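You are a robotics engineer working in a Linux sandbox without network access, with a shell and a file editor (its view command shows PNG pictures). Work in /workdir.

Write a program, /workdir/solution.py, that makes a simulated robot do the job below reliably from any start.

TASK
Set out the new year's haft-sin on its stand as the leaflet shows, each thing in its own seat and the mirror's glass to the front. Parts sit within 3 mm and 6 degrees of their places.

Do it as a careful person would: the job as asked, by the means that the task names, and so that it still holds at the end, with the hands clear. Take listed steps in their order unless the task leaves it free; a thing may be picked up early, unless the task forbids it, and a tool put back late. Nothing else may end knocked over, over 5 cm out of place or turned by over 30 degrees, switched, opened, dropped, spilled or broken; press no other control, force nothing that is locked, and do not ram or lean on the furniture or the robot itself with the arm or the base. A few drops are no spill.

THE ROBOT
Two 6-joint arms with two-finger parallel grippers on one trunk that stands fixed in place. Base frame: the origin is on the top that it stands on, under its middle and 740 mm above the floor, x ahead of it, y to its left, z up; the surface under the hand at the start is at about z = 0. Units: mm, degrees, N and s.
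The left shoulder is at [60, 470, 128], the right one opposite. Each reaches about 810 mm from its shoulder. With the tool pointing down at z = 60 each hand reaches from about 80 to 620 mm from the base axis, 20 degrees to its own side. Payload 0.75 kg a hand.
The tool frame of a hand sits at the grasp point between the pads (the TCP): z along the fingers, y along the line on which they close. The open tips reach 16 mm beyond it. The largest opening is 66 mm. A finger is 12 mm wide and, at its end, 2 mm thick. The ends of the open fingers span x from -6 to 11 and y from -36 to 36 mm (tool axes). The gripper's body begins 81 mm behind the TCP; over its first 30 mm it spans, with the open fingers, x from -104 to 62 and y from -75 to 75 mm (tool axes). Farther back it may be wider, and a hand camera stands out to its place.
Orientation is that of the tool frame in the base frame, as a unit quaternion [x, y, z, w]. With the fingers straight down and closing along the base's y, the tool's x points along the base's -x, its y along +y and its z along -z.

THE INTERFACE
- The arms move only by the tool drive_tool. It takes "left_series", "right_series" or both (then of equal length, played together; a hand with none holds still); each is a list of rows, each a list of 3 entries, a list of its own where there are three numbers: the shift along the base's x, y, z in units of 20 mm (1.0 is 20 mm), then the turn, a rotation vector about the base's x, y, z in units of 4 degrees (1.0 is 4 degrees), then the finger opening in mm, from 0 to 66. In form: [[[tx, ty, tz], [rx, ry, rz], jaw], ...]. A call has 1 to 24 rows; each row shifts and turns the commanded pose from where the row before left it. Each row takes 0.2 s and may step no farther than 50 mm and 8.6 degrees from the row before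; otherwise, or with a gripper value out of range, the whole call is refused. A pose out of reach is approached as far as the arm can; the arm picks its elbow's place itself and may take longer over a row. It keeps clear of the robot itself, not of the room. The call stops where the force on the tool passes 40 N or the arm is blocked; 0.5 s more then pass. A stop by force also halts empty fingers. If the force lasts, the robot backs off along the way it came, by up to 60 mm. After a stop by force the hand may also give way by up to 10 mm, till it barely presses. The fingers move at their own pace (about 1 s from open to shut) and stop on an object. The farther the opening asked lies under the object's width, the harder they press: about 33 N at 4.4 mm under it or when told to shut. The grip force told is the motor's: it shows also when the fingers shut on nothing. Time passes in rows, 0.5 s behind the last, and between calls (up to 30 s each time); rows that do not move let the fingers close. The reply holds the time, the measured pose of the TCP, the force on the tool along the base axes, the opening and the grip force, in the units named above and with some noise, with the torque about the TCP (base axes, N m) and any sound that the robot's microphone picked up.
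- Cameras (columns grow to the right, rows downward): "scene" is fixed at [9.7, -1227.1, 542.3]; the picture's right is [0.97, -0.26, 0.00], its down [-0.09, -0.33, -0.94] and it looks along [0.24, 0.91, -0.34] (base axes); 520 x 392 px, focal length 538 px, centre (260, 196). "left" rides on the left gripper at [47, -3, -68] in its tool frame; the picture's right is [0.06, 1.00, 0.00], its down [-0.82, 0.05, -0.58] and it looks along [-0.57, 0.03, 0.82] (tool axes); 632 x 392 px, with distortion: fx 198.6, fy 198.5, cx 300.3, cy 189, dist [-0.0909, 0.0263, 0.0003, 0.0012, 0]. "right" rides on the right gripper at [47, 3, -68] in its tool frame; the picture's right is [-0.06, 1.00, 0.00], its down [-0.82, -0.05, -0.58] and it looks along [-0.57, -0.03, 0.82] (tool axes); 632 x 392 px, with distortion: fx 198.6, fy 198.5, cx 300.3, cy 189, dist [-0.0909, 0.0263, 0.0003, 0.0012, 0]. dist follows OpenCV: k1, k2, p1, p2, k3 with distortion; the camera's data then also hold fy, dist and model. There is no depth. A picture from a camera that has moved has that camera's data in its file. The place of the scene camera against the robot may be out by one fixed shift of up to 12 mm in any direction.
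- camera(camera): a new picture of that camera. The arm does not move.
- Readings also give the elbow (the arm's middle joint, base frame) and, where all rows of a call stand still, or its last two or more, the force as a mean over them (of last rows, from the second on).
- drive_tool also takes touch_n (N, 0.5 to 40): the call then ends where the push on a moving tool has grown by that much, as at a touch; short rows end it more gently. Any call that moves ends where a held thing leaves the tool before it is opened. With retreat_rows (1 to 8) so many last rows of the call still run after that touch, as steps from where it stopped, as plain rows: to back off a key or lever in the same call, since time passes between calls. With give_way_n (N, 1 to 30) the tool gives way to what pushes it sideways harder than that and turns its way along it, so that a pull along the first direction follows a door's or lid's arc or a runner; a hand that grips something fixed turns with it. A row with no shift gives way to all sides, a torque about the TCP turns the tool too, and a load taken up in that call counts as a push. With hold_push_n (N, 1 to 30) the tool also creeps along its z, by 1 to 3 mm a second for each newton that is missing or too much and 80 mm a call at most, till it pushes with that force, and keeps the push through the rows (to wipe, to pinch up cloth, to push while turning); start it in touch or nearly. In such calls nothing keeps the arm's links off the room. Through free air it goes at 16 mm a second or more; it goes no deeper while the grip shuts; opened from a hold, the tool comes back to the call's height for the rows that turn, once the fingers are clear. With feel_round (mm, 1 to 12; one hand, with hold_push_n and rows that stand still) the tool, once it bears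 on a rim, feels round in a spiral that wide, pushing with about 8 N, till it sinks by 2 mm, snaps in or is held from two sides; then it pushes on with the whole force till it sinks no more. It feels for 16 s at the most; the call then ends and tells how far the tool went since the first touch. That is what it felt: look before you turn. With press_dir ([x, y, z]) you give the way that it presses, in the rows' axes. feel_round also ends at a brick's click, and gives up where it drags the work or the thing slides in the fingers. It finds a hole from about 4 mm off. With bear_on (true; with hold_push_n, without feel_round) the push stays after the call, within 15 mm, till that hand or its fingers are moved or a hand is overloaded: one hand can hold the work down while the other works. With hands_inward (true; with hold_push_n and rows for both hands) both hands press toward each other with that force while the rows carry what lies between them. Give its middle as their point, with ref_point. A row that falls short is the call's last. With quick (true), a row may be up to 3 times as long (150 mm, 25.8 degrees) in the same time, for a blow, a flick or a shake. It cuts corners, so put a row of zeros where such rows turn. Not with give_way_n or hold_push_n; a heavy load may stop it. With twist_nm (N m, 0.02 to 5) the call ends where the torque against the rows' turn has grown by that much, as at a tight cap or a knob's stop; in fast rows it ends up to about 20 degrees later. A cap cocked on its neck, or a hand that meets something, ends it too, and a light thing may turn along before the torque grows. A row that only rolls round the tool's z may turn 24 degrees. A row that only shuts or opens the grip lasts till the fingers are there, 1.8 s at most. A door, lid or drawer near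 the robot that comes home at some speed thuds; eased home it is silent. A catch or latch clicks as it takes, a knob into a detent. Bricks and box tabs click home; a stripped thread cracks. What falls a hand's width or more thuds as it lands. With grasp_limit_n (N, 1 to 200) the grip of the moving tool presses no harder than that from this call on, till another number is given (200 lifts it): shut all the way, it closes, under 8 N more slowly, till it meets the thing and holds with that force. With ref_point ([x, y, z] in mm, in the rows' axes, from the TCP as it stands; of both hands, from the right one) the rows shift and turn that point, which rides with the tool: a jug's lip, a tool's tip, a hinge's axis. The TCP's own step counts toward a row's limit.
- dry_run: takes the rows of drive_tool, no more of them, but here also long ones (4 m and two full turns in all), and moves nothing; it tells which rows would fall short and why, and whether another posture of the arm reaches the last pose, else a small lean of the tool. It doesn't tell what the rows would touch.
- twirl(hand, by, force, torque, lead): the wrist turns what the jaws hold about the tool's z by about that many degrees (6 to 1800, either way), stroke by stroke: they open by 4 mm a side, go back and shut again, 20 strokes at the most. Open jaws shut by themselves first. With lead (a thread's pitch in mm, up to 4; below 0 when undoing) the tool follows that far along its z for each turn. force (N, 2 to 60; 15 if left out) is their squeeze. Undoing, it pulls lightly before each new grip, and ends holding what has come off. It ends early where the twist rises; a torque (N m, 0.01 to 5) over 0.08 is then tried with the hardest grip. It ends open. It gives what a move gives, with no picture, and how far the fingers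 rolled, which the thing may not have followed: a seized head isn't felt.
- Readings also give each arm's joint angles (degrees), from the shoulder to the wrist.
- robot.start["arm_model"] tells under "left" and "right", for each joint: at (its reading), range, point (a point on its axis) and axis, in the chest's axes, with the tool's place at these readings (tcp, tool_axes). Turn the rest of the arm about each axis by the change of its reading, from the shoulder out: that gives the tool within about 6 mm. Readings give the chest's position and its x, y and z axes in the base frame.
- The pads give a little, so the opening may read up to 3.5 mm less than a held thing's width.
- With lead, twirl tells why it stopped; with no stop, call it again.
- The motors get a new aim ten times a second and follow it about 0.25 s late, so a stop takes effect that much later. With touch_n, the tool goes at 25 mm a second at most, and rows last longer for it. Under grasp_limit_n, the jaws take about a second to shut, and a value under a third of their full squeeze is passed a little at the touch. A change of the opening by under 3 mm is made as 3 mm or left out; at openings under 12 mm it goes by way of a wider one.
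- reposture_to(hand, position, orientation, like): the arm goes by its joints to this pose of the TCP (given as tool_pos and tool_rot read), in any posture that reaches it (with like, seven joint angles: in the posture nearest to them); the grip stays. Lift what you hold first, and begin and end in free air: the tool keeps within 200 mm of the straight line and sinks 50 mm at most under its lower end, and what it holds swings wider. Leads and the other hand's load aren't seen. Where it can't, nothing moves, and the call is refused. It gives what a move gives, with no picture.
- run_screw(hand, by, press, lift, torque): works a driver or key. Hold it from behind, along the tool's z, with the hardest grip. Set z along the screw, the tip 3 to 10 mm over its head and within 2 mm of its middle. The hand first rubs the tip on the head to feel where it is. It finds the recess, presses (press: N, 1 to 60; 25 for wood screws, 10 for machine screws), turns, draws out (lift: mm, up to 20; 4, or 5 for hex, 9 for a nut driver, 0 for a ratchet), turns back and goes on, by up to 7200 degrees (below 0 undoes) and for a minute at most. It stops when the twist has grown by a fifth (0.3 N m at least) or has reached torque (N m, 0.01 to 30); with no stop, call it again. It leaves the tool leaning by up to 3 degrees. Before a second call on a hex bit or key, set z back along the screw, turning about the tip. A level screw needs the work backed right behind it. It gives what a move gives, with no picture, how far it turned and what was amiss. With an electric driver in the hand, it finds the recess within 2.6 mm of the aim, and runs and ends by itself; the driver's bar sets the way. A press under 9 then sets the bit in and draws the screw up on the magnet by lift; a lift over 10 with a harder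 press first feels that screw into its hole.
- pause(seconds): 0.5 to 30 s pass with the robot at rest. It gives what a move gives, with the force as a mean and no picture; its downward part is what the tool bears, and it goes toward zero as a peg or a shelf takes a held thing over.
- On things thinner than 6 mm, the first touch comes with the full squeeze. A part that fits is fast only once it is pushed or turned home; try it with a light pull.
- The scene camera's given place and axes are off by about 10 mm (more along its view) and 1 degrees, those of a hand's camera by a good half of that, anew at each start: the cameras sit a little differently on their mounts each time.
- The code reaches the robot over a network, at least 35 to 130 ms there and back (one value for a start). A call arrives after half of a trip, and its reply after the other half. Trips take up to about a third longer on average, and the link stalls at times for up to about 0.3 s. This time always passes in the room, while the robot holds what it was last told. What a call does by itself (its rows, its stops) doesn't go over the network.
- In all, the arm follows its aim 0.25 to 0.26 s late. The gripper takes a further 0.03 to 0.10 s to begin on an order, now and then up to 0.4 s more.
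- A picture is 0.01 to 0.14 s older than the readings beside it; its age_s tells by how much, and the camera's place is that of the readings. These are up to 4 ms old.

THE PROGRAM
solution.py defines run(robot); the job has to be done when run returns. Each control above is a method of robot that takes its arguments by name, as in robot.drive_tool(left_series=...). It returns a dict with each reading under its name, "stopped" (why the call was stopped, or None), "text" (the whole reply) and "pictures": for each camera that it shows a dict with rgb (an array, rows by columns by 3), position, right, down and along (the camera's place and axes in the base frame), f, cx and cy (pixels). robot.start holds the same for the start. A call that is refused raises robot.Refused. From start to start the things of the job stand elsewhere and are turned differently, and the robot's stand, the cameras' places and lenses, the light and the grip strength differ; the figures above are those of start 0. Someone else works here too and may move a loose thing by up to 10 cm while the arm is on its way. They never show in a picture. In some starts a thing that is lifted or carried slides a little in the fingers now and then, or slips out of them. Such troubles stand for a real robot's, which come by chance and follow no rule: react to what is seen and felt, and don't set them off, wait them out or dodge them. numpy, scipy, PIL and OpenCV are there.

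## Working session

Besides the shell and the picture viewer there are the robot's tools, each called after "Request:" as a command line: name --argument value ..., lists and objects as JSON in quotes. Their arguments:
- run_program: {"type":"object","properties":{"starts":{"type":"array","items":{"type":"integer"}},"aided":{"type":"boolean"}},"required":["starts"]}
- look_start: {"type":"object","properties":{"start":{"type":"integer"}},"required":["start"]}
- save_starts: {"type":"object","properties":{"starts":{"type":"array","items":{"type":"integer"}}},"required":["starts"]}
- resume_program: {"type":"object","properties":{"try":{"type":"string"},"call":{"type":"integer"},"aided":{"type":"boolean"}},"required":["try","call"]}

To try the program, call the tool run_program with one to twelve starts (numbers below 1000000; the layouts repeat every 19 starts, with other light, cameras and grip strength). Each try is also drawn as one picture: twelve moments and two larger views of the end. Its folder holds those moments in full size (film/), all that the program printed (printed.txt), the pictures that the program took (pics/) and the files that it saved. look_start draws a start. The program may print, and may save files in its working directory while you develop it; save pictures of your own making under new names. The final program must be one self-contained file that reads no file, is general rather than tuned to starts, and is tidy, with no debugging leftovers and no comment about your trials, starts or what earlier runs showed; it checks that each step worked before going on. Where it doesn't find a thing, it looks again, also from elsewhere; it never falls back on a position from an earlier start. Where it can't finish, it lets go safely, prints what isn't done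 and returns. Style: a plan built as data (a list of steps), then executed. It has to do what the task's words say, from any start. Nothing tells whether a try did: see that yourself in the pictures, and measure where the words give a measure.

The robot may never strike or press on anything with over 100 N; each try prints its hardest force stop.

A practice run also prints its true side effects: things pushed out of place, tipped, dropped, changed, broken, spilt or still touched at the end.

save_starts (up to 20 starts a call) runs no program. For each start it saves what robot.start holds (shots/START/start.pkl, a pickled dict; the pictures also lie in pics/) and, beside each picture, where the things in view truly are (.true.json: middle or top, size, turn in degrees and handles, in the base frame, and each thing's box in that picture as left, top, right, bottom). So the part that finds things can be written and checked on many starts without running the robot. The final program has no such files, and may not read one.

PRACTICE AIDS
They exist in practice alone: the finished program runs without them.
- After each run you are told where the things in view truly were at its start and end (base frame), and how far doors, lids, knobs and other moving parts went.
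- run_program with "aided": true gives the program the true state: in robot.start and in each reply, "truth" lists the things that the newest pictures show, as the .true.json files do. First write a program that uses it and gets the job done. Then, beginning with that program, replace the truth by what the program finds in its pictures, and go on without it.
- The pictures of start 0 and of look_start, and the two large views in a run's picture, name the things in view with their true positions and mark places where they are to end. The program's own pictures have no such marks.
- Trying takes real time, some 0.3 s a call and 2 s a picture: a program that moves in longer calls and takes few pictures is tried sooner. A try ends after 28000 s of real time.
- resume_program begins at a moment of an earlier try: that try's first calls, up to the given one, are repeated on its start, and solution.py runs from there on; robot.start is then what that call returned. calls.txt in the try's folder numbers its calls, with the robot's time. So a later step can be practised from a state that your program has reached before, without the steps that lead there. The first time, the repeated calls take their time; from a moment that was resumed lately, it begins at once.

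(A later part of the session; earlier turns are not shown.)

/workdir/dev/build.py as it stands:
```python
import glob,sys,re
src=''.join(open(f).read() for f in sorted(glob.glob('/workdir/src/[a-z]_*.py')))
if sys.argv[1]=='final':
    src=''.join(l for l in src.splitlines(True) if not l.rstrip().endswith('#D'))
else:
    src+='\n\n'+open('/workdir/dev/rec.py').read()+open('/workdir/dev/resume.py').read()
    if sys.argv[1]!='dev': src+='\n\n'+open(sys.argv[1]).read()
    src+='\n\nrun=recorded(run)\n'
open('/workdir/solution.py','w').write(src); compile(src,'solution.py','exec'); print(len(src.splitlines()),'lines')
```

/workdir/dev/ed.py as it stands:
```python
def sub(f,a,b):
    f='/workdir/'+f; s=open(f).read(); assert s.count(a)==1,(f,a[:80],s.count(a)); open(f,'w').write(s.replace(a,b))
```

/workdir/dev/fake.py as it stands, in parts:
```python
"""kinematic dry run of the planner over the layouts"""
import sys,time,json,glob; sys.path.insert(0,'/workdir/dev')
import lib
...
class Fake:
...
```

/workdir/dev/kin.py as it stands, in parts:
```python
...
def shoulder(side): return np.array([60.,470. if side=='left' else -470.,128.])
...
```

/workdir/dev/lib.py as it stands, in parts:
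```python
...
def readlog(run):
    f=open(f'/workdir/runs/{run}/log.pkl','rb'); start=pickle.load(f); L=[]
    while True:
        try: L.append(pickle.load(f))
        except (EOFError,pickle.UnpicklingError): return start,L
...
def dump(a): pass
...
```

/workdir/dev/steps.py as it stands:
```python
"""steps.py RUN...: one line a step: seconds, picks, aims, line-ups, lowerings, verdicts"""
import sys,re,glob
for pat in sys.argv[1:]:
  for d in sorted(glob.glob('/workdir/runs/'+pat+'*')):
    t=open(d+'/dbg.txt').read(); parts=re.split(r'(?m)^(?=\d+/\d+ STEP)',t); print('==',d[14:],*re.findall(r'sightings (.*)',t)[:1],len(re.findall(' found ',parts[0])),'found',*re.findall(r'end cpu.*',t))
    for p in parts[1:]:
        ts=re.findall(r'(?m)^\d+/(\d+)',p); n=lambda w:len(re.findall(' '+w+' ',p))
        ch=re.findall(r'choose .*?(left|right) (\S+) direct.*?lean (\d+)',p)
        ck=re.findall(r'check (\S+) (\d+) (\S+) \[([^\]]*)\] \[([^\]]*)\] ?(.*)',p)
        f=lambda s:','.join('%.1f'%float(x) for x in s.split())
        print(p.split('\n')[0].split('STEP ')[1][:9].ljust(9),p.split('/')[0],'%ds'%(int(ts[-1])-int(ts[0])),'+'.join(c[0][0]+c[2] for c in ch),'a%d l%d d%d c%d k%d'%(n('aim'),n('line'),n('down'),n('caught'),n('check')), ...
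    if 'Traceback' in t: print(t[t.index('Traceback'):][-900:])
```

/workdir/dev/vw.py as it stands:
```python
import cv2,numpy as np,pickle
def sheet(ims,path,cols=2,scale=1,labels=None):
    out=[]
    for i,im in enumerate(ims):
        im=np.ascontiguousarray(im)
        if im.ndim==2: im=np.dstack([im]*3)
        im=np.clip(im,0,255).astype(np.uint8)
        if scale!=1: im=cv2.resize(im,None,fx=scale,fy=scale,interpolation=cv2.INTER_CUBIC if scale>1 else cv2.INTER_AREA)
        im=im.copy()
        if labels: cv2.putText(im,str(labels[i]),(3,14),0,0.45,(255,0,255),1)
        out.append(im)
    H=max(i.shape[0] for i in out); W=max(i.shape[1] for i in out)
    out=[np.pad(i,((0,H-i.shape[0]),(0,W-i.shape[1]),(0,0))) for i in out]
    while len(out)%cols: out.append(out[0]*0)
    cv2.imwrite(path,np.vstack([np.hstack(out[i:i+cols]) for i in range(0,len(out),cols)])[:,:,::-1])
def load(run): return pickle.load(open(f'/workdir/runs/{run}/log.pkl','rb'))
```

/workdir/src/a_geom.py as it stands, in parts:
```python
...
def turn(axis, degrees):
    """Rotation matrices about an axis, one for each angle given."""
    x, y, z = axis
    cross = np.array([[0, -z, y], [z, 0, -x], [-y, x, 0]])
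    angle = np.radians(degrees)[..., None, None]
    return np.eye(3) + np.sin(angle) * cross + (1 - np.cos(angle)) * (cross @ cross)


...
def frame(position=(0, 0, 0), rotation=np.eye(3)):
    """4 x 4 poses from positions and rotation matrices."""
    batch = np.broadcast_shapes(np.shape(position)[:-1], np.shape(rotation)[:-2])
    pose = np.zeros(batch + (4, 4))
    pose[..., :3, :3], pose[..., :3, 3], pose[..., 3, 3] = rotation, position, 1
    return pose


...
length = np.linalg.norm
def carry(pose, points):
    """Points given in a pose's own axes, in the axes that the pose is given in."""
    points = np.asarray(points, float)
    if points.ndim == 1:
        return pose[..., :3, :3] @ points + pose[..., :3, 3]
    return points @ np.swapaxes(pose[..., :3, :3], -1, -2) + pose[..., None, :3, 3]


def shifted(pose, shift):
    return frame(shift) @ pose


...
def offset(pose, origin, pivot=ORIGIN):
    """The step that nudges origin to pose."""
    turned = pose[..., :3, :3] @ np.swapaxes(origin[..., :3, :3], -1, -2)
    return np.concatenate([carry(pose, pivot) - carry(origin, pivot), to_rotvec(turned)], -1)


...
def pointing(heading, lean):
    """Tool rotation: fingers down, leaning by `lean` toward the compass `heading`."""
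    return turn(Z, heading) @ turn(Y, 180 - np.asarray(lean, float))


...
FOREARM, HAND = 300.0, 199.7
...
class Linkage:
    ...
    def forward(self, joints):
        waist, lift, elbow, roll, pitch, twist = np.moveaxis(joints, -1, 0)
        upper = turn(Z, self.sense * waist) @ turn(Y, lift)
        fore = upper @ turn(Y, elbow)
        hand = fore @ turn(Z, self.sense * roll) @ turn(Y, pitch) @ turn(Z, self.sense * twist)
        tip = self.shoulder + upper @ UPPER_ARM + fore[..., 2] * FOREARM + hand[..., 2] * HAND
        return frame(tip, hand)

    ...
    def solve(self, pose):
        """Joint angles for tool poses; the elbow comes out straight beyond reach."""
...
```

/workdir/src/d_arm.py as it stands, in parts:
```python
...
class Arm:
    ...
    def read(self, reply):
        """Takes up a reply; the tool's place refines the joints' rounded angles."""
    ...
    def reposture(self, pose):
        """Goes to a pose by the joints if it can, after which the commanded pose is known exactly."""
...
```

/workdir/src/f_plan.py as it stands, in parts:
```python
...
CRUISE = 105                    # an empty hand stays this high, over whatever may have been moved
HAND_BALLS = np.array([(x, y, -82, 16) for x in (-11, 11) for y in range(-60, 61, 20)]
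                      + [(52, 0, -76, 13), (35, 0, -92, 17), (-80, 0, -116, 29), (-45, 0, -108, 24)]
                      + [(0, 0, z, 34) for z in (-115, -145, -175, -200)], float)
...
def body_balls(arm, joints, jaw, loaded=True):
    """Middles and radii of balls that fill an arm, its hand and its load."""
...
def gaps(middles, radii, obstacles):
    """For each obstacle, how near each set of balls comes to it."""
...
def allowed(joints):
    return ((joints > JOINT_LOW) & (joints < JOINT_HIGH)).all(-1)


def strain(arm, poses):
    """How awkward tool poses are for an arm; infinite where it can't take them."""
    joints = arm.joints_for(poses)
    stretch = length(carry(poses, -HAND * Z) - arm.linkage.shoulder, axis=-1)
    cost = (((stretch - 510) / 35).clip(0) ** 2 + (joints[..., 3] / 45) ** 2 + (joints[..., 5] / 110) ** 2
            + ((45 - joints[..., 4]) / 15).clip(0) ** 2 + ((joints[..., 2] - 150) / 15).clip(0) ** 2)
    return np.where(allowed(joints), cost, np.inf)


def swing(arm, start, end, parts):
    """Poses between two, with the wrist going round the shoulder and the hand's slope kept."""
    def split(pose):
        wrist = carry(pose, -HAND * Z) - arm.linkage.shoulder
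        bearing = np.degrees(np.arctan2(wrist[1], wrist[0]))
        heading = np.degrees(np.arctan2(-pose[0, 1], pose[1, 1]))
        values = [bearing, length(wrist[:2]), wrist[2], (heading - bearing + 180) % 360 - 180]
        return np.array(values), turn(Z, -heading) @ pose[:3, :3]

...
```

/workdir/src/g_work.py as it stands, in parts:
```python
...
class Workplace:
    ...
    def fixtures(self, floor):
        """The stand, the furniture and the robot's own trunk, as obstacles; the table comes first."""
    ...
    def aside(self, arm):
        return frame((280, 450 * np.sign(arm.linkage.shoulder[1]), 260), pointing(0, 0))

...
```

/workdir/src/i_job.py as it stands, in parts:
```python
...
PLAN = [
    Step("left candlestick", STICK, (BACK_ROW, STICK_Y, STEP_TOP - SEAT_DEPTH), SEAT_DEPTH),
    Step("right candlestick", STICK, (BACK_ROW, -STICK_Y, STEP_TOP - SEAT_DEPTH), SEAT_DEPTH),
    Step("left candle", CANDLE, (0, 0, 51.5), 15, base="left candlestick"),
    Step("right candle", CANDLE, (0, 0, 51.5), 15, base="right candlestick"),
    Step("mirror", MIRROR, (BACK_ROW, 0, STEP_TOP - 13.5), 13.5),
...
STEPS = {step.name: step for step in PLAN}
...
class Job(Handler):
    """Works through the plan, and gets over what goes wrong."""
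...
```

View /workdir/runs/028_start13/film.png

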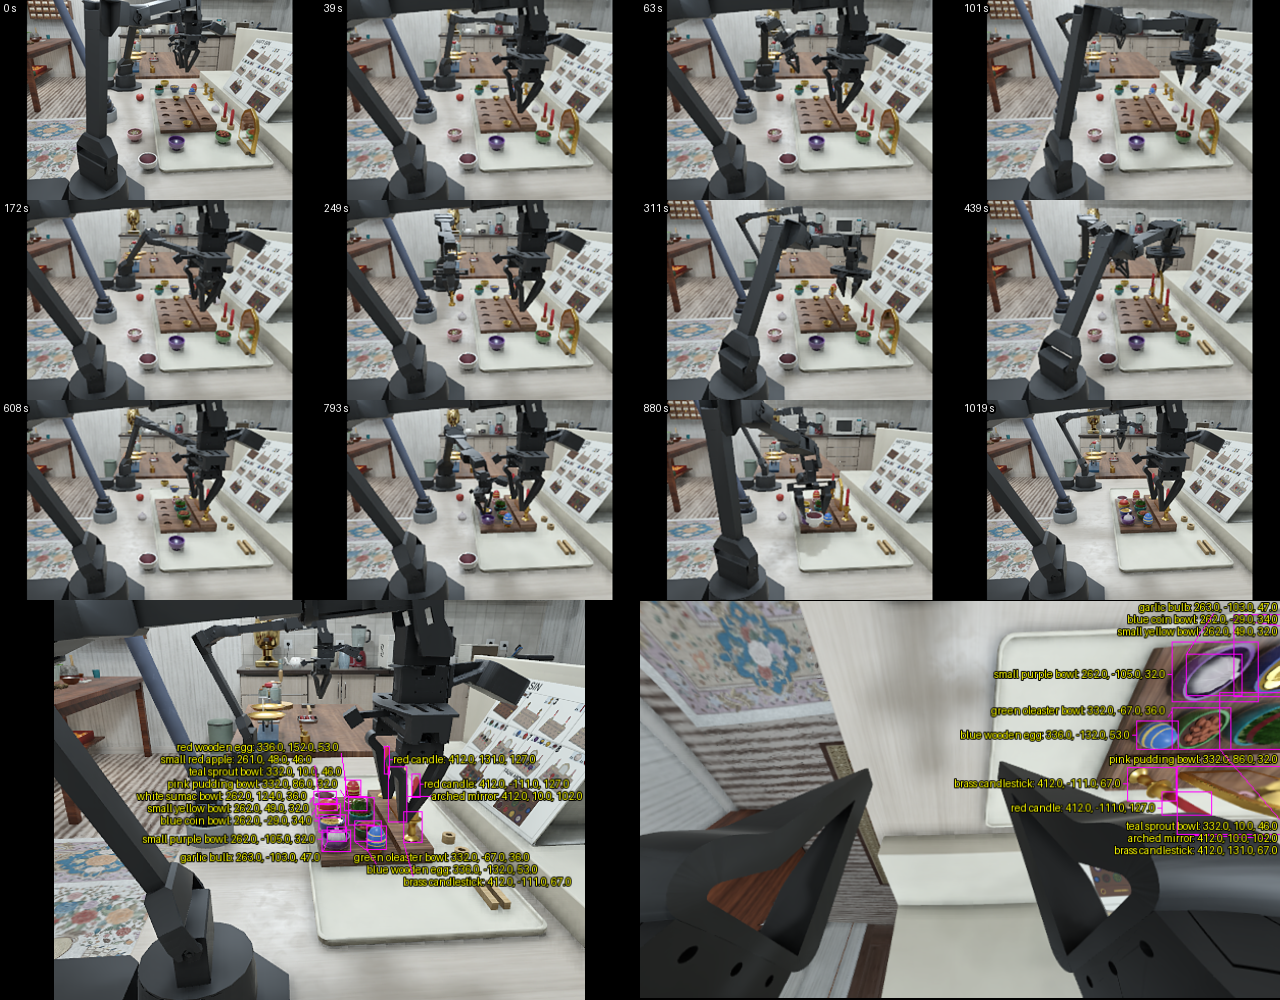

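```bash
cd /workdir; cp -r src old/src_028; python dev/steps.py 028 | cut -c1-200
```

```text
== 028_start12 [(13, 6), (13, 6)] 16 found end cpu 76.58
left cand 78 73s l30 a2 l7 d1 c0 k1 0.93 105/106 [-0.4,-0.9,0.9,0.1,0.2,0.3] T 412,131,33 t0
right can 107 81s l0+r10 a5 l9 d2 c0 k1 0.89 93/97 [0.5,0.2,1.5,0.1,-0.4,0.0] T 413,-112,33 t0
left cand 153 64s l40 a3 l19 d1 c0 k1 0.96 63/71 [-2.1,1.1,-0.0,0.7,2.1,0.1] T 412,132,84 t0
right can 193 51s r20 a3 l12 d1 c0 k1 0.95 36/38 [-0.4,-0.2,-2.2,-1.0,1.0,0.0] T 412,-112,84 t0
mirror Tr 226 69s r30 a3 l19 d1 c1 k1 0.90 167/168 [-0.8,0.3,-0.4,0.1,0.9,-0.4] T 412,11,27 t0
oleaster  271 42s r5 a2 l3 d1 c0 k1 1.00 210/210 [-0.8,-0.4,0.8,-0.5,-0.5,0.6] T 331,-66,15 t0
sprout bo 296 46s l15 a3 l7 d1 c0 k1 0.86 158/161 [0.7,-0.4,0.1,-0.7,0.1,0.5] T 333,10,15 t0
pudding b 322 63s r20 a3 l11 d1 c0 k1 0.98 234/234 [0.4,0.5,0.7,-0.4,0.0,-0.2] T 333,87,15 t0
blue egg  355 101s l0+r0 a4 l8 d2 c0 k1 0.65 72/77 [0.2,0.6,-2.2,0.7,-0.8,0.1] T 336,-132,28 t2
red egg T 405 54s l0 a3 l17 d1 c0 k1 0.87 84/85 [0.2,-0.1,0.3,-0.1,1.8,0.0] T 336,152,28 t1
purple bo 440 50s r0 a3 l13 d1 c0 k1 0.93 248/250 [-1.2,-1.0,0.8,-0.5,0.2,-0.3] T 261,-105,15 t0
coin bowl 471 74s l20+l20 a2 l4 d1 c0 k1 0.98 227/227 [-0.3,0.1,0.2,-0.1,-0.1,-0.6] T 262,-28,15 t0 TROUBLE left arm: the coin bowl has slipped out
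yellow bo 512 44s l0 a2 l6 d1 c0 k1 0.94 225/226 [-0.2,0.7,-0.2,-0.6,0.1,0.9] T 262,49,15 t0
sumac bow 537 47s r25 a2 l3 d1 c0 k1 0.93 223/223 [-0.7,0.0,1.0,-0.5,-0.0,-0.6] T 261,125,15 t0
garlic Tr 562 46s r0 a4 l7 d2 c0 k1 0.98 51/52 [0.7,0.0,0.8,1.6,-0.6,0.8] T 262,-104,27 t0
apple Tru 591 38s l0 a2 l2 d1 c0 k1 0.92 62/64 [-0.1,-0.3,1.3,1.3,0.9,-0.1] T 262,48,27 t0
review    611 38s  a0 l0 d0 c0 k16 0.78 140/143 [0.2,-0.8,0.4,-0.7,-0.3,-0.1] T 262,48,27 t0
== 028_start13 [(13, 6), (13, 6)] 16 found end cpu 69.81
garlic Fa 78 64s l25 a2 l2 d1 c0 k0
left cand 99 34s l15 a2 l3 d1 c0 k1 0.88 92/94 [1.1,-1.9,0.1,-0.8,-0.6,0.1] T 412,131,33 t0
right can 121 86s l5+r5 a5 l12 d2 c0 k1 0.89 85/87 [-0.1,0.9,1.1,-0.2,0.1,-0.1] T 412,-111,33 t0
left cand 172 56s l40 a3 l11 d1 c0 k1 0.94 61/62 [-0.5,0.9,-0.0,0.1,0.1,0.0] T 412,131,84 t0
right can 207 40s r15 a3 l4 d1 c0 k1 1.00 35/38 [-0.5,0.1,-2.0,-1.1,1.4,0.0] T 412,-111,84 t0
mirror Tr 230 53s r30 a3 l9 d1 c1 k1 0.95 166/182 [-0.6,-0.4,-0.2,0.1,0.5,0.3] T 412,10,27 t0
oleaster  266 54s r5+r15 a2 l3 d1 c0 k1 0.98 194/194 [0.0,-1.0,0.7,-0.4,0.0,0.3] T 332,-67,15 t0 TROUBLE the oleaster bowl isn't where it was
sprout bo 293 41s l15 a2 l3 d1 c0 k1 0.85 142/143 [-0.3,-0.1,0.4,-0.4,-0.3,-0.1] T 332,10,15 t0
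pudding b 316 41s l25 a3 l5 d1 c1 k1 0.98 210/210 [-0.1,-0.2,0.8,0.1,0.1,-1.1] T 332,86,15 t0
blue egg  339 85s l0+r5 a4 l5 d2 c0 k1 0.84 74/76 [0.0,-0.3,1.9,-0.3,0.0,0.1] T 336,-132,29 t0
red egg T 383 42s l0 a3 l8 d1 c0 k1 0.81 73/76 [0.3,0.0,0.4,0.8,0.6,-0.2] T 336,152,28 t1
purple bo 409 33s r0 a2 l3 d1 c0 k1 0.98 236/238 [-0.5,-0.5,0.5,-0.3,-0.5,1.1] T 262,-105,15 t0
coin bowl 430 44s l10 a2 l5 d1 c0 k1 0.97 212/211 [-0.3,-0.7,0.5,0.1,-0.1,0.3] T 262,-29,15 t0
yellow bo 455 40s l0 a2 l3 d1 c0 k1 0.91 215/219 [-0.3,0.7,-0.0,-0.9,-0.2,0.3] T 262,49,15 t0
sumac bow 477 68s r25+r20 a2 l6 d1 c0 k1 0.99 209/211 [-0.5,0.4,0.9,1.0,-0.7,0.1] T 262,124,15 t0 TROUBLE right arm: a pose is out of reach
garlic Tr 513 36s r0 a2 l3 d1 c0 k1 0.98 42/45 [0.9,0.9,0.7,-0.4,0.8,-0.4] T 263,-103,26 t1
apple Tru 533 39s l0 a2 l4 d1 c0 k1 0.83 51/55 [-0.7,0.3,1.5,1.7,0.3,0.0] T 261,48,27 t0
review    556 36s  a0 l0 d0 c0 k16 0.81 145/146 [-0.7,-0.8,0.3,-0.1,-0.7,-0.2] T 261,48,27 t0
== 028_start14 [(13, 6), (13, 6)] 16 found end cpu 63.45
apple Fal 78 66s l15 a2 l2 d1 c0 k0
left cand 100 36s l5 a3 l6 d1 c0 k1 0.91 92/94 [-1.2,0.6,1.1,-0.3,0.9,0.5] T 411,133,33 t0
right can 124 42s r25 a2 l4 d1 c0 k1 0.91 100/100 [0.1,-0.3,1.0,-0.5,0.5,-0.0] T 412,-112,33 t0
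left cand 148 50s l40 a3 l11 d1 c0 k1 0.97 68/69 [-0.4,0.5,-0.3,1.1,0.6,0.0] T 411,133,84 t0
right can 178 42s r15 a2 l2 d1 c0 k1 1.00 38/39 [-1.1,-0.7,-0.7,-0.9,1.0,0.0] T 412,-112,84 t0
mirror Tr 201 57s r30 a3 l7 d1 c1 k1 0.91 166/164 [0.3,-0.2,-0.3,0.1,-0.1,0.0] T 412,10,27 t0
oleaster  234 47s r5 a2 l4 d1 c0 k1 0.96 216/215 [-0.6,-0.0,0.6,-0.5,-0.4,-0.2] T 332,-66,15 t0
sprout bo 259 49s l15 a2 l3 d1 c0 k1 0.84 156/158 [0.2,-0.0,0.5,-0.1,-0.3,0.0] T 332,10,15 t0
pudding b 283 50s r20 a2 l3 d1 c0 k1 0.98 222/222 [0.6,-0.2,0.6,-0.3,-0.0,-0.5] T 333,86,15 t0
blue egg  307 92s l10+r0 a4 l4 d2 c0 k1 0.91 81/82 [-0.2,0.1,0.9,-0.2,0.3,-0.1] T 336,-132,29 t0
red egg T 352 41s l0 a2 l4 d1 c0 k1 0.85 82/85 [0.3,-0.2,-0.4,-0.2,0.8,-0.1] T 336,152,29 t0
purple bo 374 42s r0 a2 l4 d1 c0 k1 0.96 257/257 [-0.2,0.4,0.4,-0.3,-0.1,0.2] T 262,-104,15 t0
coin bowl 398 42s l10 a2 l3 d1 c0 k1 0.98 219/219 [-0.9,0.8,0.6,0.0,0.0,-0.5] T 261,-27,15 t0
yellow bo 421 40s l0 a2 l7 d1 c0 k1 0.93 240/242 [-0.4,-0.0,0.1,-0.8,0.1,-0.8] T 261,48,15 t0
sumac bow 447 54s r25 a3 l10 d1 c1 k1 0.94 235/237 [0.2,0.8,0.5,-0.7,-0.0,1.0] T 262,125,15 t0
garlic Tr 477 39s r0 a2 l2 d1 c0 k1 0.98 50/51 [1.4,-0.3,-0.1,-1.4,-0.7,-0.2] T 263,-104,26 t1
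apple Tru 498 42s l0 a2 l3 d1 c0 k1 0.74 49/54 [-1.8,1.2,3.0,0.3,0.1,-0.2] T 260,48,27 t0
review    519 38s  a0 l0 d0 c0 k16 0.85 157/157 [-1.3,0.7,0.3,0.4,-0.4,0.3] T 260,48,27 t0
== 028_start15 [(13, 6), (13, 6)] 16 found end cpu 70.35
blue egg  78 65s l10 a2 l2 d1 c0 k0
left cand 101 32s l10 a2 l2 d1 c0 k1 0.83 84/86 [-0.7,0.4,1.4,0.1,0.7,0.3] T 412,133,33 t0
right can 122 80s l10+r5 a4 l5 d2 c0 k1 0.89 87/91 [0.2,-0.6,0.9,-0.6,1.0,0.1] T 413,-112,33 t0
left cand 165 43s l40 a3 l6 d1 c0 k1 0.97 64/69 [-1.8,1.0,-0.8,1.2,3.0,0.0] T 412,133,84 t0
right can 191 42s r15 a2 l4 d1 c0 k1 0.93 34/36 [-0.8,-1.1,-1.6,-1.1,1.8,-0.1] T 413,-113,84 t0
mirror Tr 216 44s r30 a2 l3 d1 c0 k1 0.92 167/170 [-0.3,-0.6,-0.2,0.3,0.3,-0.4] T 412,10,27 t0
oleaster  244 42s r5 a2 l7 d1 c0 k1 0.96 222/222 [-0.5,-0.5,0.5,0.0,-0.3,-0.2] T 332,-67,15 t0
sprout bo 270 40s l15 a2 l3 d1 c0 k1 0.87 154/156 [0.3,-0.1,0.3,-0.4,0.2,-0.2] T 332,10,15 t0
pudding b 292 51s r20 a2 l3 d1 c0 k1 0.99 247/248 [-0.1,0.6,0.6,-0.3,-0.1,-0.1] T 332,87,15 t0
blue egg  316 38s r5 a2 l7 d1 c0 k1 0.86 80/86 [-0.1,0.4,2.0,-2.3,0.5,0.0] T 336,-132,28 t3
red egg T 340 39s l0 a2 l4 d1 c0 k1 0.88 80/82 [0.3,-0.0,-1.4,-0.9,-0.1,-0.2] T 336,152,28 t1
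purple bo 363 37s r0 a2 l3 d1 c0 k1 0.96 267/267 [-0.6,0.0,0.7,-0.5,-0.1,-1.0] T 262,-104,15 t0
coin bowl 385 49s l15 a3 l7 d1 c0 k1 1.00 240/240 [-0.3,-0.5,0.2,1.4,0.4,-0.9] T 262,-28,15 t0
yellow bo 414 61s l0+l0 a2 l4 d1 c0 k1 0.90 210/213 [-0.1,-1.0,-0.0,-1.0,-0.1,-0.0] T 262,47,15 t0 TROUBLE left arm: the yellow bowl has slipped out
sumac bow 451 59s r25 a3 l14 d1 c1 k1 0.96 237/237 [0.2,0.3,0.8,-0.5,-0.1,-0.4] T 263,125,15 t0
garlic Tr 488 39s r0 a2 l2 d1 c0 k1 1.00 49/50 [0.5,0.9,0.3,2.0,-1.3,-0.1] T 262,-103,27 t0
apple Tru 511 66s l20 a5 l17 d2 c0 k1 0.83 60/63 [-1.6,0.3,1.4,1.2,0.8,0.1] T 261,49,27 t0
review    555 33s  a0 l0 d0 c0 k16 0.84 166/166 [-0.9,1.0,0.3,0.3,-0.7,-0.2] T 261,49,27 t0
```

```bash
cd /workdir; grep -n -B12 -A14 "out of reach" runs/028_start13/dbg.txt | cut -c1-220; python - <<'E'
import sys; sys.path.insert(0,'dev')
from lib import *
import glob
for d in sorted(glob.glob('runs/0[12]*')):
    try: start,L=readlog(d[5:])
    except Exception as e: continue
    for i,(n,kw,o) in enumerate(L):
        if 'out of reach' in o['text']:
            side=[s for s in('left','right') if s+'_series' in kw or kw.get('hand')==s][0]
            print(d,i+1,n,side,o[side+'_tool_pos'],o[side+'_joint angles'],[l for l in o['text'].split('\n') if 'reach' in l][0][:330])
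E
```

```text
679-473/836   down 0.31 seen [-0.81  0.2   0.55] tilt 0.78
680-477/840   drift 0.93 404 [-0.23 -0.44  0.57 -0.07  0.04 -0.02]
681-477/840   check 0.91 252 215/219 [-0.29  0.75  0.09 -0.47 -0.12  0.43] [-0.27  0.65 -0.01 -0.94 -0.2   0.26] T 262,49,15 t0
682-477/840 STEP sumac bowl True
683-477/840 choose sumac bowl right 5.51 direct True lean 25.00 [262.16 122.92  15.2 ] [0. 0. 1.]
684-477/840   route left 16.22 [ 30.78 160.97] [264.  44.  94.] [264.  44. 105.] [280. 450. 260.] [280. 450. 260.]
685-479/848   stance [1.71] [ 77.17 -17.88 152.68 -27.88  56.57 125.35]
686-479/848   route right 5.08 [159.97  21.08] [ 279. -449.  259.] [ 279. -449.  259.] [ 171. -340.  105.] [ 171. -340.   79.]
687-481/853   watch sumac bowl 0.89 252 0.75 [-0.05  0.06 -0.36  0.23  0.58 -0.53] [ 172.34 -340.51   -0.09] T 174,-340,0 t0
688-481/853   stance [1.72] [ 77.11 -17.63 152.57 -27.78  56.61 125.78]
689-482/855   glide [-0.48 -0.65  0.23 -0.43 -0.04  0.19]
690-483/855   watch sumac bowl 0.77 225 0.66 [-0.1   0.2  -0.1   0.02 -0.04 -0.13] [ 172.26 -340.3    -0.19] T 174,-340,0 t0
691:484/856 TROUBLE right arm: a pose is out of reach
692-485/858 choose sumac bowl right 6.04 direct True lean 20.00 [262.16 122.92  15.2 ] [0. 0. 1.]
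693-485/858   stance [0.] [ 48.69  -5.39 139.41   0.7   65.53  -0.46]
694-486/859   route right 2.87 [18.83 21.6 ] [ 170. -342.   79.] [ 170. -342.  105.] [ 177. -335.  105.] [ 177. -335.   76.]
695-489/867   watch sumac bowl 1.00 257 0.90 [ 0.35  0.05 -0.09 -0.1  -0.03  0.2 ] [ 172.62 -340.3    -0.28] T 174,-340,0 t0
696-489/867   stance [0.] [ 48.7   -5.33 139.37   0.62  65.51  -0.61]
697-490/869   glide [ 0.33 -0.45 -0.94  0.18  0.09  0.05]
698-491/869   watch sumac bowl 1.00 300 0.90 [-0.1   0.04  0.03  0.01 -0.03 -0.58] [ 172.53 -340.25   -0.25] T 174,-340,0 t0
699-492/871   glide [ 0.38 -0.01 -0.17  0.14  0.11 -0.02]
700-493/872   shut 54.60 25.30
701-495/875   load 1.00 290 189/143 [-0.03  0.22 -0.04  0.05  0.33 -0.03] [ 3.37  0.22 11.25] T 173,-340,38 t0
702-495/875   stance [4.86] [  73.91   47.52   52.     -8.36   61.91 -154.65]
703-495/875   route right 2.65 [31.88 18.65] [ 177. -335.   75.] [ 177. -335.  141.] [255. 111. 141.] [258. 118.  84.]
704-499/890   drift 0.92 344 [ 0.3  -0.27 -0.15  0.01  0.06 -0.06]
705-499/890   load 0.99 290 210/212 [ 0.44  0.11 -0.02  0.09 -1.44  0.05] [ 3.81  0.34 11.23] T 261,123,43 t5
runs/020_start1 323 drive_tool right [413.6, 109.8, 179.8] [52.0, 52.1, 0.0, 25.8, 24.8, 68.2, -41.1] right hand out of reach, approached as far as the arm can: row 3 (row 3: the arm is stretched; short by 0.0 mm and 0.0 degrees)
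runs/027_start3 565 drive_tool left [154.3, 351.7, 50.8] [39.8, -40.1, 0.0, 160.3, 11.6, 49.7, -47.4] left hand out of reach, approached as far as the arm can: row 6 (row 6: the arm would meet the robot's body; short by 6.0 mm and 0.0 degrees)
runs/027_start3 566 drive_tool left [150.9, 354.1, 50.8] [39.8, -40.3, 0.0, 160.3, 11.5, 50.9, -47.4] left hand out of reach, approached as far as the arm can: row 3 (row 3: the arm would meet the robot's body; short by 3.0 mm and 0.0 degrees)
runs/027_start3 567 drive_tool left [147.1, 356.2, 51.7] [39.7, -41.0, 0.0, 160.3, 11.6, 52.6, -47.6] left hand out of reach, approached as far as the arm can: row 3 (row 3: the arm would meet the robot's body; short by 4.0 mm and 0.0 degrees)
runs/028_start13 484 drive_tool right [170.6, -338.8, 45.0] [76.8, -19.4, 0.0, 152.1, -27.4, 57.9, 124.2] right hand out of reach, approached as far as the arm can: row 4 (row 4: the arm would meet the robot's body; short by 5.0 mm and 0.0 degrees)
```

```bash
cd /workdir; cat > dev/x_dry.py <<'E'
def run(robot):
    J=Job(robot); rng=np.random.default_rng(1); out=[]
    for arm in J.arms: arm.reposture(J.aside(arm))
    for arm in J.arms:
        s=np.sign(arm.linkage.shoulder[1]); n=0
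        while n<450:
            if n%3: p=arm.linkage.shoulder*[1,1,0]+turn(Z,-s*rng.uniform(-30,130))@X*rng.uniform(110,230)
            else: p=np.array([rng.uniform(20,170),rng.uniform(-170,170),0])
            T=frame(p+Z*rng.uniform(25,110),pointing(rng.uniform(0,360),rng.uniform(-20,40)))
            q=arm.linkage.solve(T)
            if not allowed(q) or strain(arm,T[None])[0]>10: continue
            n+=1; path=swing(arm,arm.command,shifted(T,Z*120),np.linspace(0,1,7)[1:]); rows=[]; c=arm.command
            for P in [*path,T]:
                st=offset(P,c); c=P; rows.append([list(st[:3]/20),list(st[3:]/4),60.])
            try: r=robot.dry_run(**{arm.side+'_series':rows})['text']
            except robot.Refused as e: r='REFUSED %s'%e
            out.append((arm.side,T,r))
    pickle.dump(out,open('dry.pkl','wb'))
E
python dev/build.py dev/x_dry.py
```

```text
2059 lines
```

Request:
run_program --starts '[13]' --aided true

```text
start 13: the program ran to its end; ended at 73 s after 906 calls; force stops 0; side effects: none; picture: runs/029_start13/film.png
truly, at the start (base frame, mm): white sumac bowl middle [174.0, -340.0, 21.0], turned 16.0 degrees; small yellow bowl middle [312.0, 466.0, 17.0], turned 12.0 degrees; blue coin bowl middle [355.0, 330.0, 25.0], turned -90.0 degrees; small purple bowl middle [272.0, -256.0, 23.0], turned -10.0 degrees; pink pudding bowl middle [132.0, -182.0, 17.0], turned 147.0 degrees; teal sprout bowl middle [260.0, 286.0, 37.0], turned 95.0 degrees; green oleaster bowl middle [441.0, -229.0, 27.0], turned -110.0 degrees; small red apple middle [151.0, 211.0, 20.0], turned -177.0 degrees; garlic bulb middle [502.0, 25.0, 26.0], turned 122.0 degrees; red wooden egg middle [470.0, 325.0, 33.0], turned -90.0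 degrees; blue wooden egg middle [440.0, 245.0, 33.0], turned -90.0 degrees; arched mirror middle [505.0, -275.0, 81.0], turned -90.0 degrees; brass candlestick middle [529.0, 182.0, 40.0], turned -73.0 degrees; red candle middle [510.0, -65.0, 49.0], turned -90.0 degrees; brass candlestick middle [527.0, 273.0, 40.0], turned 46.0 degrees; red candle middle [510.0, -135.0, 49.0], turned -90.0 degrees
truly, at the end (base frame, mm): white sumac bowl middle [174.0, -340.0, 21.0], turned 16.0 degrees; small yellow bowl middle [312.0, 466.0, 17.0], turned 12.0 degrees; blue coin bowl middle [355.0, 330.0, 25.0], turned -90.0 degrees; small purple bowl middle [272.0, -256.0, 23.0], turned -10.0 degrees; pink pudding bowl middle [132.0, -182.0, 17.0], turned 147.0 degrees; teal sprout bowl middle [260.0, 286.0, 37.0], turned 95.0 degrees; green oleaster bowl middle [441.0, -229.0, 27.0], turned -110.0 degrees; small red apple middle [151.0, 211.0, 20.0], turned -177.0 degrees; garlic bulb middle [502.0, 25.0, 26.0], turned 122.0 degrees; arched mirror middle [505.0, -275.0, 81.0], turned -90.0 degrees; brass candlestick middle [529.0, 182.0, 40.0], turned -73.0 degrees; red candle middle [510.0, -65.0, 49.0], turned -90.0 degrees; brass candlestick middle [527.0, 273.0, 40.0], turned 46.0 degrees; red candle middle [510.0, -135.0, 49.0], turned -90.0 degrees; brass weight of 500 g middle [250.0, 800.0, 39.0], turned 90.0 degrees
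```

```bash
cd /workdir; cat > /tmp/dry.py <<'E'
import sys; sys.path.insert(0,'/workdir/dev')
from fake import *
D=pickle.load(open('/workdir/runs/029_start13/dry.pkl','rb'))
from collections import Counter
print(Counter(re.sub(r'[\d.]+','#',r)[:150] for s,T,r in D).most_common(8))
R=Fake(13); J=Job(R); J.surveyed=True
rows=[]
for side,T,r in D:
    arm=J.arms[side=='right']; q=arm.linkage.solve(T)
    m=re.search(r'row 7: ([^;]*); short by (\S+) mm',r)
    bad=bool(m and 'body' in m[1])
    if m and not bad: continue
    mid,rad=body_balls(arm,q[None],60)
    fx=J.fixtures(-100); g=gaps(mid,rad,fx)[:,0]
    rows.append((side,T,q,bad,float(m[2]) if m else 0,g[3:5].min(),g[10:].min(),bool(re.search(r'row [1-6]:',r))))
print(len(rows),sum(r[3] for r in rows))
for name,k in (('trunk',5),('shoulder',6)):
    sel=[r for r in rows if r[k]==min(r[5],r[6])]
    for lo in range(-20,70,10):
        s=[r for r in sel if lo<=r[k]<lo+10]; print(name,lo,len(s),sum(r[3] for r in s))
for r in sorted([r for r in rows if r[3] and min(r[5],r[6])>5],key=lambda r:-min(r[5],r[6]))[:25]: print(r[0],r[1][:3,3].round(),r[2].round(),r[4:])
pickle.dump(rows,open('/tmp/dryrows.pkl','wb'))
E
python /tmp/dry.py
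```

```text
[('every row is in reach', 597), ("left hand would fall short: row # (row #: the arm would meet the robot's body; short by # mm and # degrees; no clear posture reaches the last pose fro", 128), ("right hand would fall short: row # (row #: the arm would meet the robot's body; short by # mm and # degrees; no clear posture reaches the last pose fr", 127), ('right hand would fall short: row # (row #: the arm is stretched; short by # mm and # degrees; another posture of the arm reaches the last pose)', 13), ("left hand would fall short: row #, # (row #: the arm would meet the robot's body; short by # mm and # degrees; no clear posture reaches the last pose ", 10), ("right hand would fall short: row #, # (row #: the arm would meet the robot's body; short by # mm and # degrees; no clear posture reaches the last pose", 10), ('left hand would fall short: row # (row #: the arm is stretched; short by # mm and # degrees; another posture of the arm reaches the last pose)', 5), ('left hand would fall short: row #, # (row #: the arm is stretched; short by # mm and # degrees; another posture of the arm reaches the last pose)', 3)]
900 256
trunk -20 28 5
trunk -10 20 2
trunk 0 22 0
trunk 10 21 0
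trunk 20 19 0
trunk 30 15 0
trunk 40 17 0
trunk 50 20 0
trunk 60 19 0
shoulder -20 55 47
shoulder -10 50 36
shoulder 0 55 31
shoulder 10 54 26
shoulder 20 47 8
shoulder 30 49 5
shoulder 40 46 2
shoulder 50 46 0
shoulder 60 44 0
right [ 202. -454.   90.] [ 25.  -9. 137. -13.  88. 163.] (5.0, np.float64(361.61560031848165), np.float64(44.787211954350866), False)
right [ -54. -334.   34.] [150.  -8. 144. -20.  63. 146.] (21.0, np.float64(224.25683297501558), np.float64(42.148362101772136), False)
left [190. 342.  34.] [ 50. -22. 153.  -7.  46.  59.] (4.0, np.float64(266.25404862225844), np.float64(39.05169887337581), False)
right [ -17. -347.   74.] [ 104.  -15.  142.   14.   77. -156.] (31.0, np.float64(179.8669386528435), np.float64(35.94110308220664), False)
left [221. 521.  43.] [-10. -31. 157.  -9.  46.  43.] (6.0, np.float64(369.6053665608237), np.float64(32.13659230311913), False)
right [ -27. -365.   74.] [154. -10. 142. -16.  82. 160.] (33.0, np.float64(251.29546161147704), np.float64(31.53311551168754), False)
left [198. 518.  63.] [ -7. -21. 147. -10.  69. -28.] (37.0, np.float64(381.0736659929718), np.float64(30.020789285599562), False)
right [ 198. -410.   76.] [  -5.  -14.  143.   22.   78. -149.] (21.0, np.float64(382.6297254042392), np.float64(28.143101929853998), False)
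right [ 214. -510.   50.] [  7. -16. 147. -19.  65. 142.] (16.0, np.float64(392.2573893304823), np.float64(27.705444710813367), False)
left [113. 346.  92.] [  43.  -16.  142.   16.   84. -156.] (11.0, np.float64(253.9485262799758), np.float64(25.49636665705765), False)
right [  22. -320.   48.] [130. -10. 146. -21.  70. 151.] (38.0, np.float64(186.77873956577295), np.float64(24.553091969516064), False)
left [179. 396.  80.] [  11.  -19.  144.   14.   78. -152.] (23.0, np.float64(348.9462608244333), np.float64(23.989692810085174), False)
left [ 37. 313.  63.] [ 82. -23. 148.  14.  65.  48.] (11.0, np.float64(188.9237682908182), np.float64(21.399503755803238), False)
left [211. 392.  52.] [ 39. -25. 151. -12.  56. 107.] (9.0, np.float64(320.14876020866126), np.float64(21.382963205384115), False)
right [ 171. -370.   66.] [ 62. -21. 147. -16.  70. 143.] (33.0, np.float64(261.7319544096845), np.float64(20.54248121259343), False)
left [-39. 332.  28.] [114. -24. 157.  14.  45. -77.] (33.0, np.float64(202.997997227809), np.float64(18.419864497028186), False)
left [208. 506.  55.] [ -38.  -19.  149.   20.   67. -139.] (39.0, np.float64(363.2254509084011), np.float64(17.804402526524484), False)
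right [ 214. -462.   54.] [-13. -23. 150.  14.  63.  47.] (16.0, np.float64(373.49580769594854), np.float64(17.27486541824439), False)
right [  70. -333.   71.] [  68.  -23.  147.   13.   73. -148.] (13.0, np.float64(213.2509550938086), np.float64(17.133163980075793), False)
left [211. 480.  32.] [  -6.  -25.  155.    2.   51. -133.] (49.0, np.float64(378.7384888743656), np.float64(16.879739011699783), False)
right [  87. -331.   41.] [ 76. -28. 155.   2.  56.  35.] (36.0, np.float64(218.7243154976376), np.float64(15.826530114396023), False)
right [ 248. -494.   41.] [ 24. -32. 165. -49.  40.  98.] (9.0, np.float64(377.5977177773834), np.float64(15.765344173341411), False)
left [167. 343.  28.] [ 46. -23. 155.   5.  47. 100.] (40.0, np.float64(272.11627084988413), np.float64(15.619911210880502), False)
left [ 36. 336.  67.] [109. -29. 150.  -7.  68. 148.] (39.0, np.float64(217.23434503538908), np.float64(15.341609195533458), False)
right [ 186. -424.   65.] [ 51. -13. 146. -21.  77. 154.] (39.0, np.float64(288.78724612729405), np.float64(15.174456031048251), False)
```

```bash
cd /workdir; cat > /tmp/dry2.py <<'E'
import sys; sys.path.insert(0,'/workdir/dev')
from fake import *
rows=pickle.load(open('/tmp/dryrows.pkl','rb')); R=Fake(13); J=Job(R)
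F=[]
for side,T,q,bad,sh,gt,gs,early in rows:
    if gt<gs: continue
    arm=J.arms[side=='right']; mid,rad=body_balls(arm,q[None],60); mid=mid[0][:-8]; rad=rad[:-8]
    a=arm.linkage.shoulder; up=turn(Z,arm.linkage.sense*q[0])@turn(Y,q[1])
    b=a+up@[0,0,300]; t=((mid-a)@(b-a)/300**2).clip(0,1); du=(length(mid-a-t[:,None]*(b-a),axis=1)-rad)
    dr=length(mid[:,:2]-a[:2],axis=1)-rad
    k=np.where(mid[:,2]<260,dr,999).argmin()
    F.append((bad,gs,du.min(),dr[k],mid[k,2],q[2],sh,du.argmin()-len(mid)+len(HAND_BALLS),k-len(mid)+len(HAND_BALLS)))
F=np.array(F,float); bad=F[:,0]>0
for k,n in ((1,'gs'),(2,'upper'),(3,'radial'),(5,'elbow')):
    print(n,'bad pct',np.percentile(F[bad,k],[0,50,90,97,100]),'good',np.percentile(F[~bad,k],[0,3,10,50]))
print(F[bad][np.argsort(-F[bad,3])[:14]].round())
print(F[~bad][np.argsort(F[~bad,3])[:14]].round())
E
python /tmp/dry2.py
```

```text
gs bad pct [-57.52 -10.04  15.69  29.18  44.79] good [-36.16  -9.49   6.47  47.01]
upper bad pct [ 14.87  63.88  90.97 104.47 124.18] good [ 41.14  62.1   82.42 123.24]
radial bad pct [-18.55  59.73  88.8  102.85 122.03] good [ 26.3   46.75  73.61 116.08]
elbow bad pct [136.84 155.45 164.06 168.74 171.67] good [122.46 129.18 135.12 144.49]
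[[  1.  42. 124. 122. 105. 144.  21. -93. -93.]
 [  1.  45. 120. 117.  79. 137.   5. -43.  -3.]
 [  1.  39. 112. 111. 114. 153.   4.  13.  13.]
 [  1.  36. 108. 106. 214. 142.  31. -78.  16.]
 [  1.  32. 106. 104. 108. 157.   6.  14.  14.]
 [  1.  25. 105. 104. 101. 146.  38. -93. -73.]
 [  1.  32. 104. 104. 118. 142.  33. -63. -63.]
 [  1.  30. 103. 102. 117. 147.  37. -72. -72.]
 [  1.  28. 100. 100. 130. 143.  21. -78. -78.]
 [  1.  28. 100. 100. 120. 147.  16. -93. -93.]
 [  1.  25.  98.  97. 137. 142.  11. -63. -63.]
 [  1.  24.  96.  96. 134. 144.  23. -73. -73.]
 [  1.   2. 105.  96.  76. 147.  71. -88. -68.]
 [  1.  21.  94.  93. 134. 148.  11. -97. -97.]]
[[  0.  -8.  51.  26. 186. 155.   0.  16.  16.]
 [  0. -10.  71.  31. 223. 169.   0.  19.  21.]
 [  0.  -9.  55.  32. 185. 155.   0.  16.  16.]
 [  0. -23.  48.  33. 185. 152.   0. -72.   7.]
 [  0.  -3.  60.  34. 191. 155.   0.  16.  16.]
 [  0. -36.  41.  36. 155. 158.   0.  16.  16.]
 [  0. -18.  57.  36. 197. 156.   0. -78.  16.]
 [  0. -11.  62.  37. 247. 165.   0.  14.  21.]
 [  0. -14.  61.  44. 180. 156.   0.  16.  16.]
 [  0.  11.  78.  45. 206. 151.   0.  16.  16.]
 [  0. -12.  62.  46. 189. 149.   0. -73.   0.]
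 [  0.  -9.  65.  46. 191. 149.   0. -73.   0.]
 [  0.  21.  93.  47. 259. 162.   0.  14.  21.]
 [  0. -22.  59.  49. 169. 155.   0.  16.  16.]]
```

```bash
cd /workdir; cat > /tmp/dry3.py <<'E'
import sys; sys.path.insert(0,'/workdir/dev')
from fake import *
from scipy.optimize import minimize,differential_evolution
rows=pickle.load(open('/tmp/dryrows.pkl','rb')); R=Fake(13); J=Job(R)
rows=[r for r in rows if r[5]>=r[6]]
Ts=np.array([shifted(r[1],-J.arms[r[0]=='right'].linkage.shoulder*[1,1,0]) for r in rows]); bad=np.array([r[3] for r in rows]); short=np.array([r[4] for r in rows]); Q=np.array([r[2] for r in rows])
print(len(rows),bad.sum())
def gap(p,n):
    g=[]
    for k in range(n):
        x,y,z,r,top=p[5*k:5*k+5]
        for s in (1,-1):
            P=carry(Ts,[x,s*y,z]); g.append(np.hypot(length(P[:,:2],axis=1),(P[:,2]-top).clip(0))-r)
    return np.min(g,0)
for n in (1,2,3):
    f=lambda p:np.logaddexp(0,gap(p,n)*np.where(bad,1,-1)/3).mean()
    r=differential_evolution(f,[(-130,90),(0,90),(-200,20),(40,220),(0,260)]*n,seed=1,maxiter=250,popsize=12,tol=1e-3)
    g=gap(r.x,n); print(n,r.fun,r.x.reshape(n,5).round(),'wrong',((g<0)!=bad).sum(),'worst bad',np.sort(g[bad])[-5:],'good',np.sort(g[~bad])[:5],flush=True)
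E
timeout 500 python /tmp/dry3.py
```

```text
599 216
1 0.14674655123913094 [[  1.  33. -36. 158.  16.]] wrong 40 worst bad [ 6.36  6.43  6.48  8.55 18.9 ] good [-10.53  -9.39  -8.61  -8.45  -7.52]
2 0.13397057698678677 [[ 67.  48. -21.  59. 177.]
 [ -0.  36. -39. 160.  13.]] wrong 36 worst bad [ 5.83  5.86  6.34  7.35 20.57] good [-12.37  -7.78  -7.12  -6.72  -6.24]
3 0.11455203189251072 [[ 68.  46. -28.  58. 227.]
 [ -5.  38. -15. 148.   4.]
 [ 30.  48. -45. 141.   0.]] wrong 29 worst bad [ 4.    4.09  4.13  4.15 13.96] good [-11.64  -9.57  -8.67  -8.43  -7.94]
```

```bash
cd /workdir; ls runs/028_start13; python - <<'E'
import sys; sys.path.insert(0,'dev')
from ed import sub
sub('src/f_plan.py','''    stretch = length(carry(poses, -HAND * Z) - arm.linkage.shoulder, axis=-1)
    cost = (((stretch - 510) / 35).clip(0) ** 2 + (joints[..., 3] / 45) ** 2 + (joints[..., 5] / 110) ** 2
            + ((45 - joints[..., 4]) / 15).clip(0) ** 2 + ((joints[..., 2] - 150) / 15).clip(0) ** 2)
    return np.where(allowed(joints), cost, np.inf)''','''    stretch = length(carry(poses, -HAND * Z) - arm.linkage.shoulder, axis=-1)
    knuckles = carry(arm.linkage.forward(joints), KNUCKLES) - arm.linkage.shoulder * (1, 1, 0.12)
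    cramp = KNUCKLE_ROOM - length(knuckles, axis=-1).min(-1)
    excesses = [(stretch - 510) / 35, cramp / 5, abs(joints[..., 3]) / 45, abs(joints[..., 5]) / 110,
                (45 - joints[..., 4]) / 15, (joints[..., 2] - 150) / 15]
    return np.where(allowed(joints), (np.clip(excesses, 0, None) ** 2).sum(0), np.inf)''')
sub('src/f_plan.py','''HAND_BALLS = ''','''KNUCKLES = [(0, 33, -36), (0, -33, -36)]
KNUCKLE_ROOM = 172              # the robot keeps these points of a hand nearly so far from its arm's foot
HAND_BALLS = ''')
E
cat > dev/ends.py <<'E'
"""ends.py RUNPAT: true end errors by thing over aided runs"""
import sys,glob; sys.path.insert(0,'/workdir/dev')
from lib import *
E={}
for pat in sys.argv[1:]:
  for d in sorted(glob.glob('/workdir/runs/'+pat+'*')):
    start,L=readlog(d[14:])
    if 'truth' not in start or 'STEP review' not in open(d+'/dbg.txt').read(): continue
    T={}
    for n,kw,o in L[-16:]:
        tr=o.get('truth'); tr=tr.get('things') if isinstance(tr,dict) else tr
        for t in tr or []: T[(t['name'],t['centre'][1]>0 if 'candle' in t['name'] else 0)]=t
    y0={9:-40,1:110,5:110,10:110,4:60,6:60}.get(int(d.split('start')[1])%19,10)
    for k,t in T.items():
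        key=[s for s in PLAN if {'red egg':'red wooden','blue egg':'blue wooden','candle':'red candle'}.get(s.kind.name,s.kind.name) in t['name']]
        if not key or 'holder' in t['name']: continue
        P=[np.add(s.place if not s.base else STEPS[s.base].place,(336,y0,0))[:2] for s in key]
        e=min((np.array(t['centre'][:2])-p for p in P),key=length)
        if length(e)<8: E.setdefault(t['name'],[]).append([*e,t['tilt']])
for k,v in E.items():
    v=np.array(v); print(k.ljust(22),len(v),'mean',v.mean(0),'sd',v.std(0),'max',length(v[:,:2],axis=1).max().round(1),v[:,2].max())
    if 'apple' in k or 'garlic' in k or 'egg' in k: print('    ',' '.join('%.0f,%.0f,t%.0f'%tuple(x) for x in v))
E
python dev/ends.py 02; python - <<'E'
import pickle,json
s=pickle.load(open('/workdir/runs/028_start13/log.pkl','rb'))
t=s['truth']; t=t['things'] if isinstance(t,dict) else t
for x in t:
    if 'apple' in x['name'] or 'yellow' in x['name']: print(x)
E
```

```text
calls.txt
dbg.txt
film
film.png
log.pkl
pics
printed.txt
solution.py
state.pkl
white sumac bowl       14 mean [-0.17  0.29  0.  ] sd [0.7 0.8 0. ] max 2.3 0.0
small yellow bowl      14 mean [-0.31  0.36  0.  ] sd [0.67 0.72 0.  ] max 1.5 0.0
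blue coin bowl         13 mean [-0.25 -0.08  0.  ] sd [0.66 0.73 0.  ] max 1.5 0.0
small purple bowl      14 mean [-0.31 -0.14  0.  ] sd [0.77 0.83 0.  ] max 1.5 0.0
pink pudding bowl      13 mean [-0.02  0.15  0.  ] sd [0.73 0.77 0.  ] max 1.5 0.0
teal sprout bowl       14 mean [-0.1   0.43  0.  ] sd [0.53 0.73 0.  ] max 2.0 0.0
green oleaster bowl    15 mean [-0.17  0.2   0.  ] sd [0.44 0.83 0.  ] max 2.0 0.0
small red apple        14 mean [-0.03 -0.14  0.  ] sd [1.33 0.99 0.  ] max 3.1 0.0
     1,0,t0 1,-1,t0 -1,-2,t0 -0,0,t0 2,-1,t0 -0,-1,t0 -1,1,t0 3,-1,t0 -1,2,t0 1,0,t0 -0,0,t0 -1,0,t0 -2,0,t0 -1,1,t0
garlic bulb            14 mean [-0.39 -0.07  0.57] sd [1.03 1.58 0.9 ] max 3.7 3.0
     -0,2,t0 -0,3,t0 -0,0,t0 -2,-3,t1 -2,-1,t2 -2,-2,t3 -1,-1,t0 1,0,t0 -0,-2,t0 -0,1,t0 -0,0,t0 1,1,t1 1,0,t1 -0,1,t0
red wooden egg         14 mean [0.   0.   1.07] sd [0.   0.38 0.7 ] max 1.0 3.0
     0,0,t1 0,0,t1 0,0,t0 0,-1,t1 0,0,t2 0,0,t1 0,0,t3 0,0,t1 0,0,t1 0,1,t1 0,0,t1 0,0,t1 0,0,t0 0,0,t1
blue wooden egg        13 mean [0.   0.15 0.92] sd [0.   0.36 0.73] max 1.0 3.0
     0,0,t1 0,0,t1 0,0,t1 0,0,t1 0,0,t1 0,0,t1 0,0,t0 0,0,t0 0,1,t1 0,0,t1 0,0,t0 0,0,t1 0,1,t3
arched mirror          15 mean [-0.03  0.27  0.  ] sd [0.25 0.44 0.  ] max 1.0 0.0
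brass candlestick      30 mean [0.3  0.03 0.  ] sd [0.66 0.81 0.  ] max 1.4 0.0
red candle             27 mean [0.27 0.03 0.  ] sd [0.62 0.8  0.  ] max 1.4 0.0
{'name': 'small yellow bowl', 'centre': [312.0, 466.0, 17.0], 'size': [57.0, 54.0, 34.0], 'yaw': 12.0, 'tilt': 0, 'foot_top_z': [0.0, 34.0]}
{'name': 'small red apple', 'centre': [151.0, 211.0, 20.0], 'size': [43.0, 43.0, 39.0], 'yaw': -177.0, 'tilt': 0, 'foot_top_z': [0.0, 39.0]}
```

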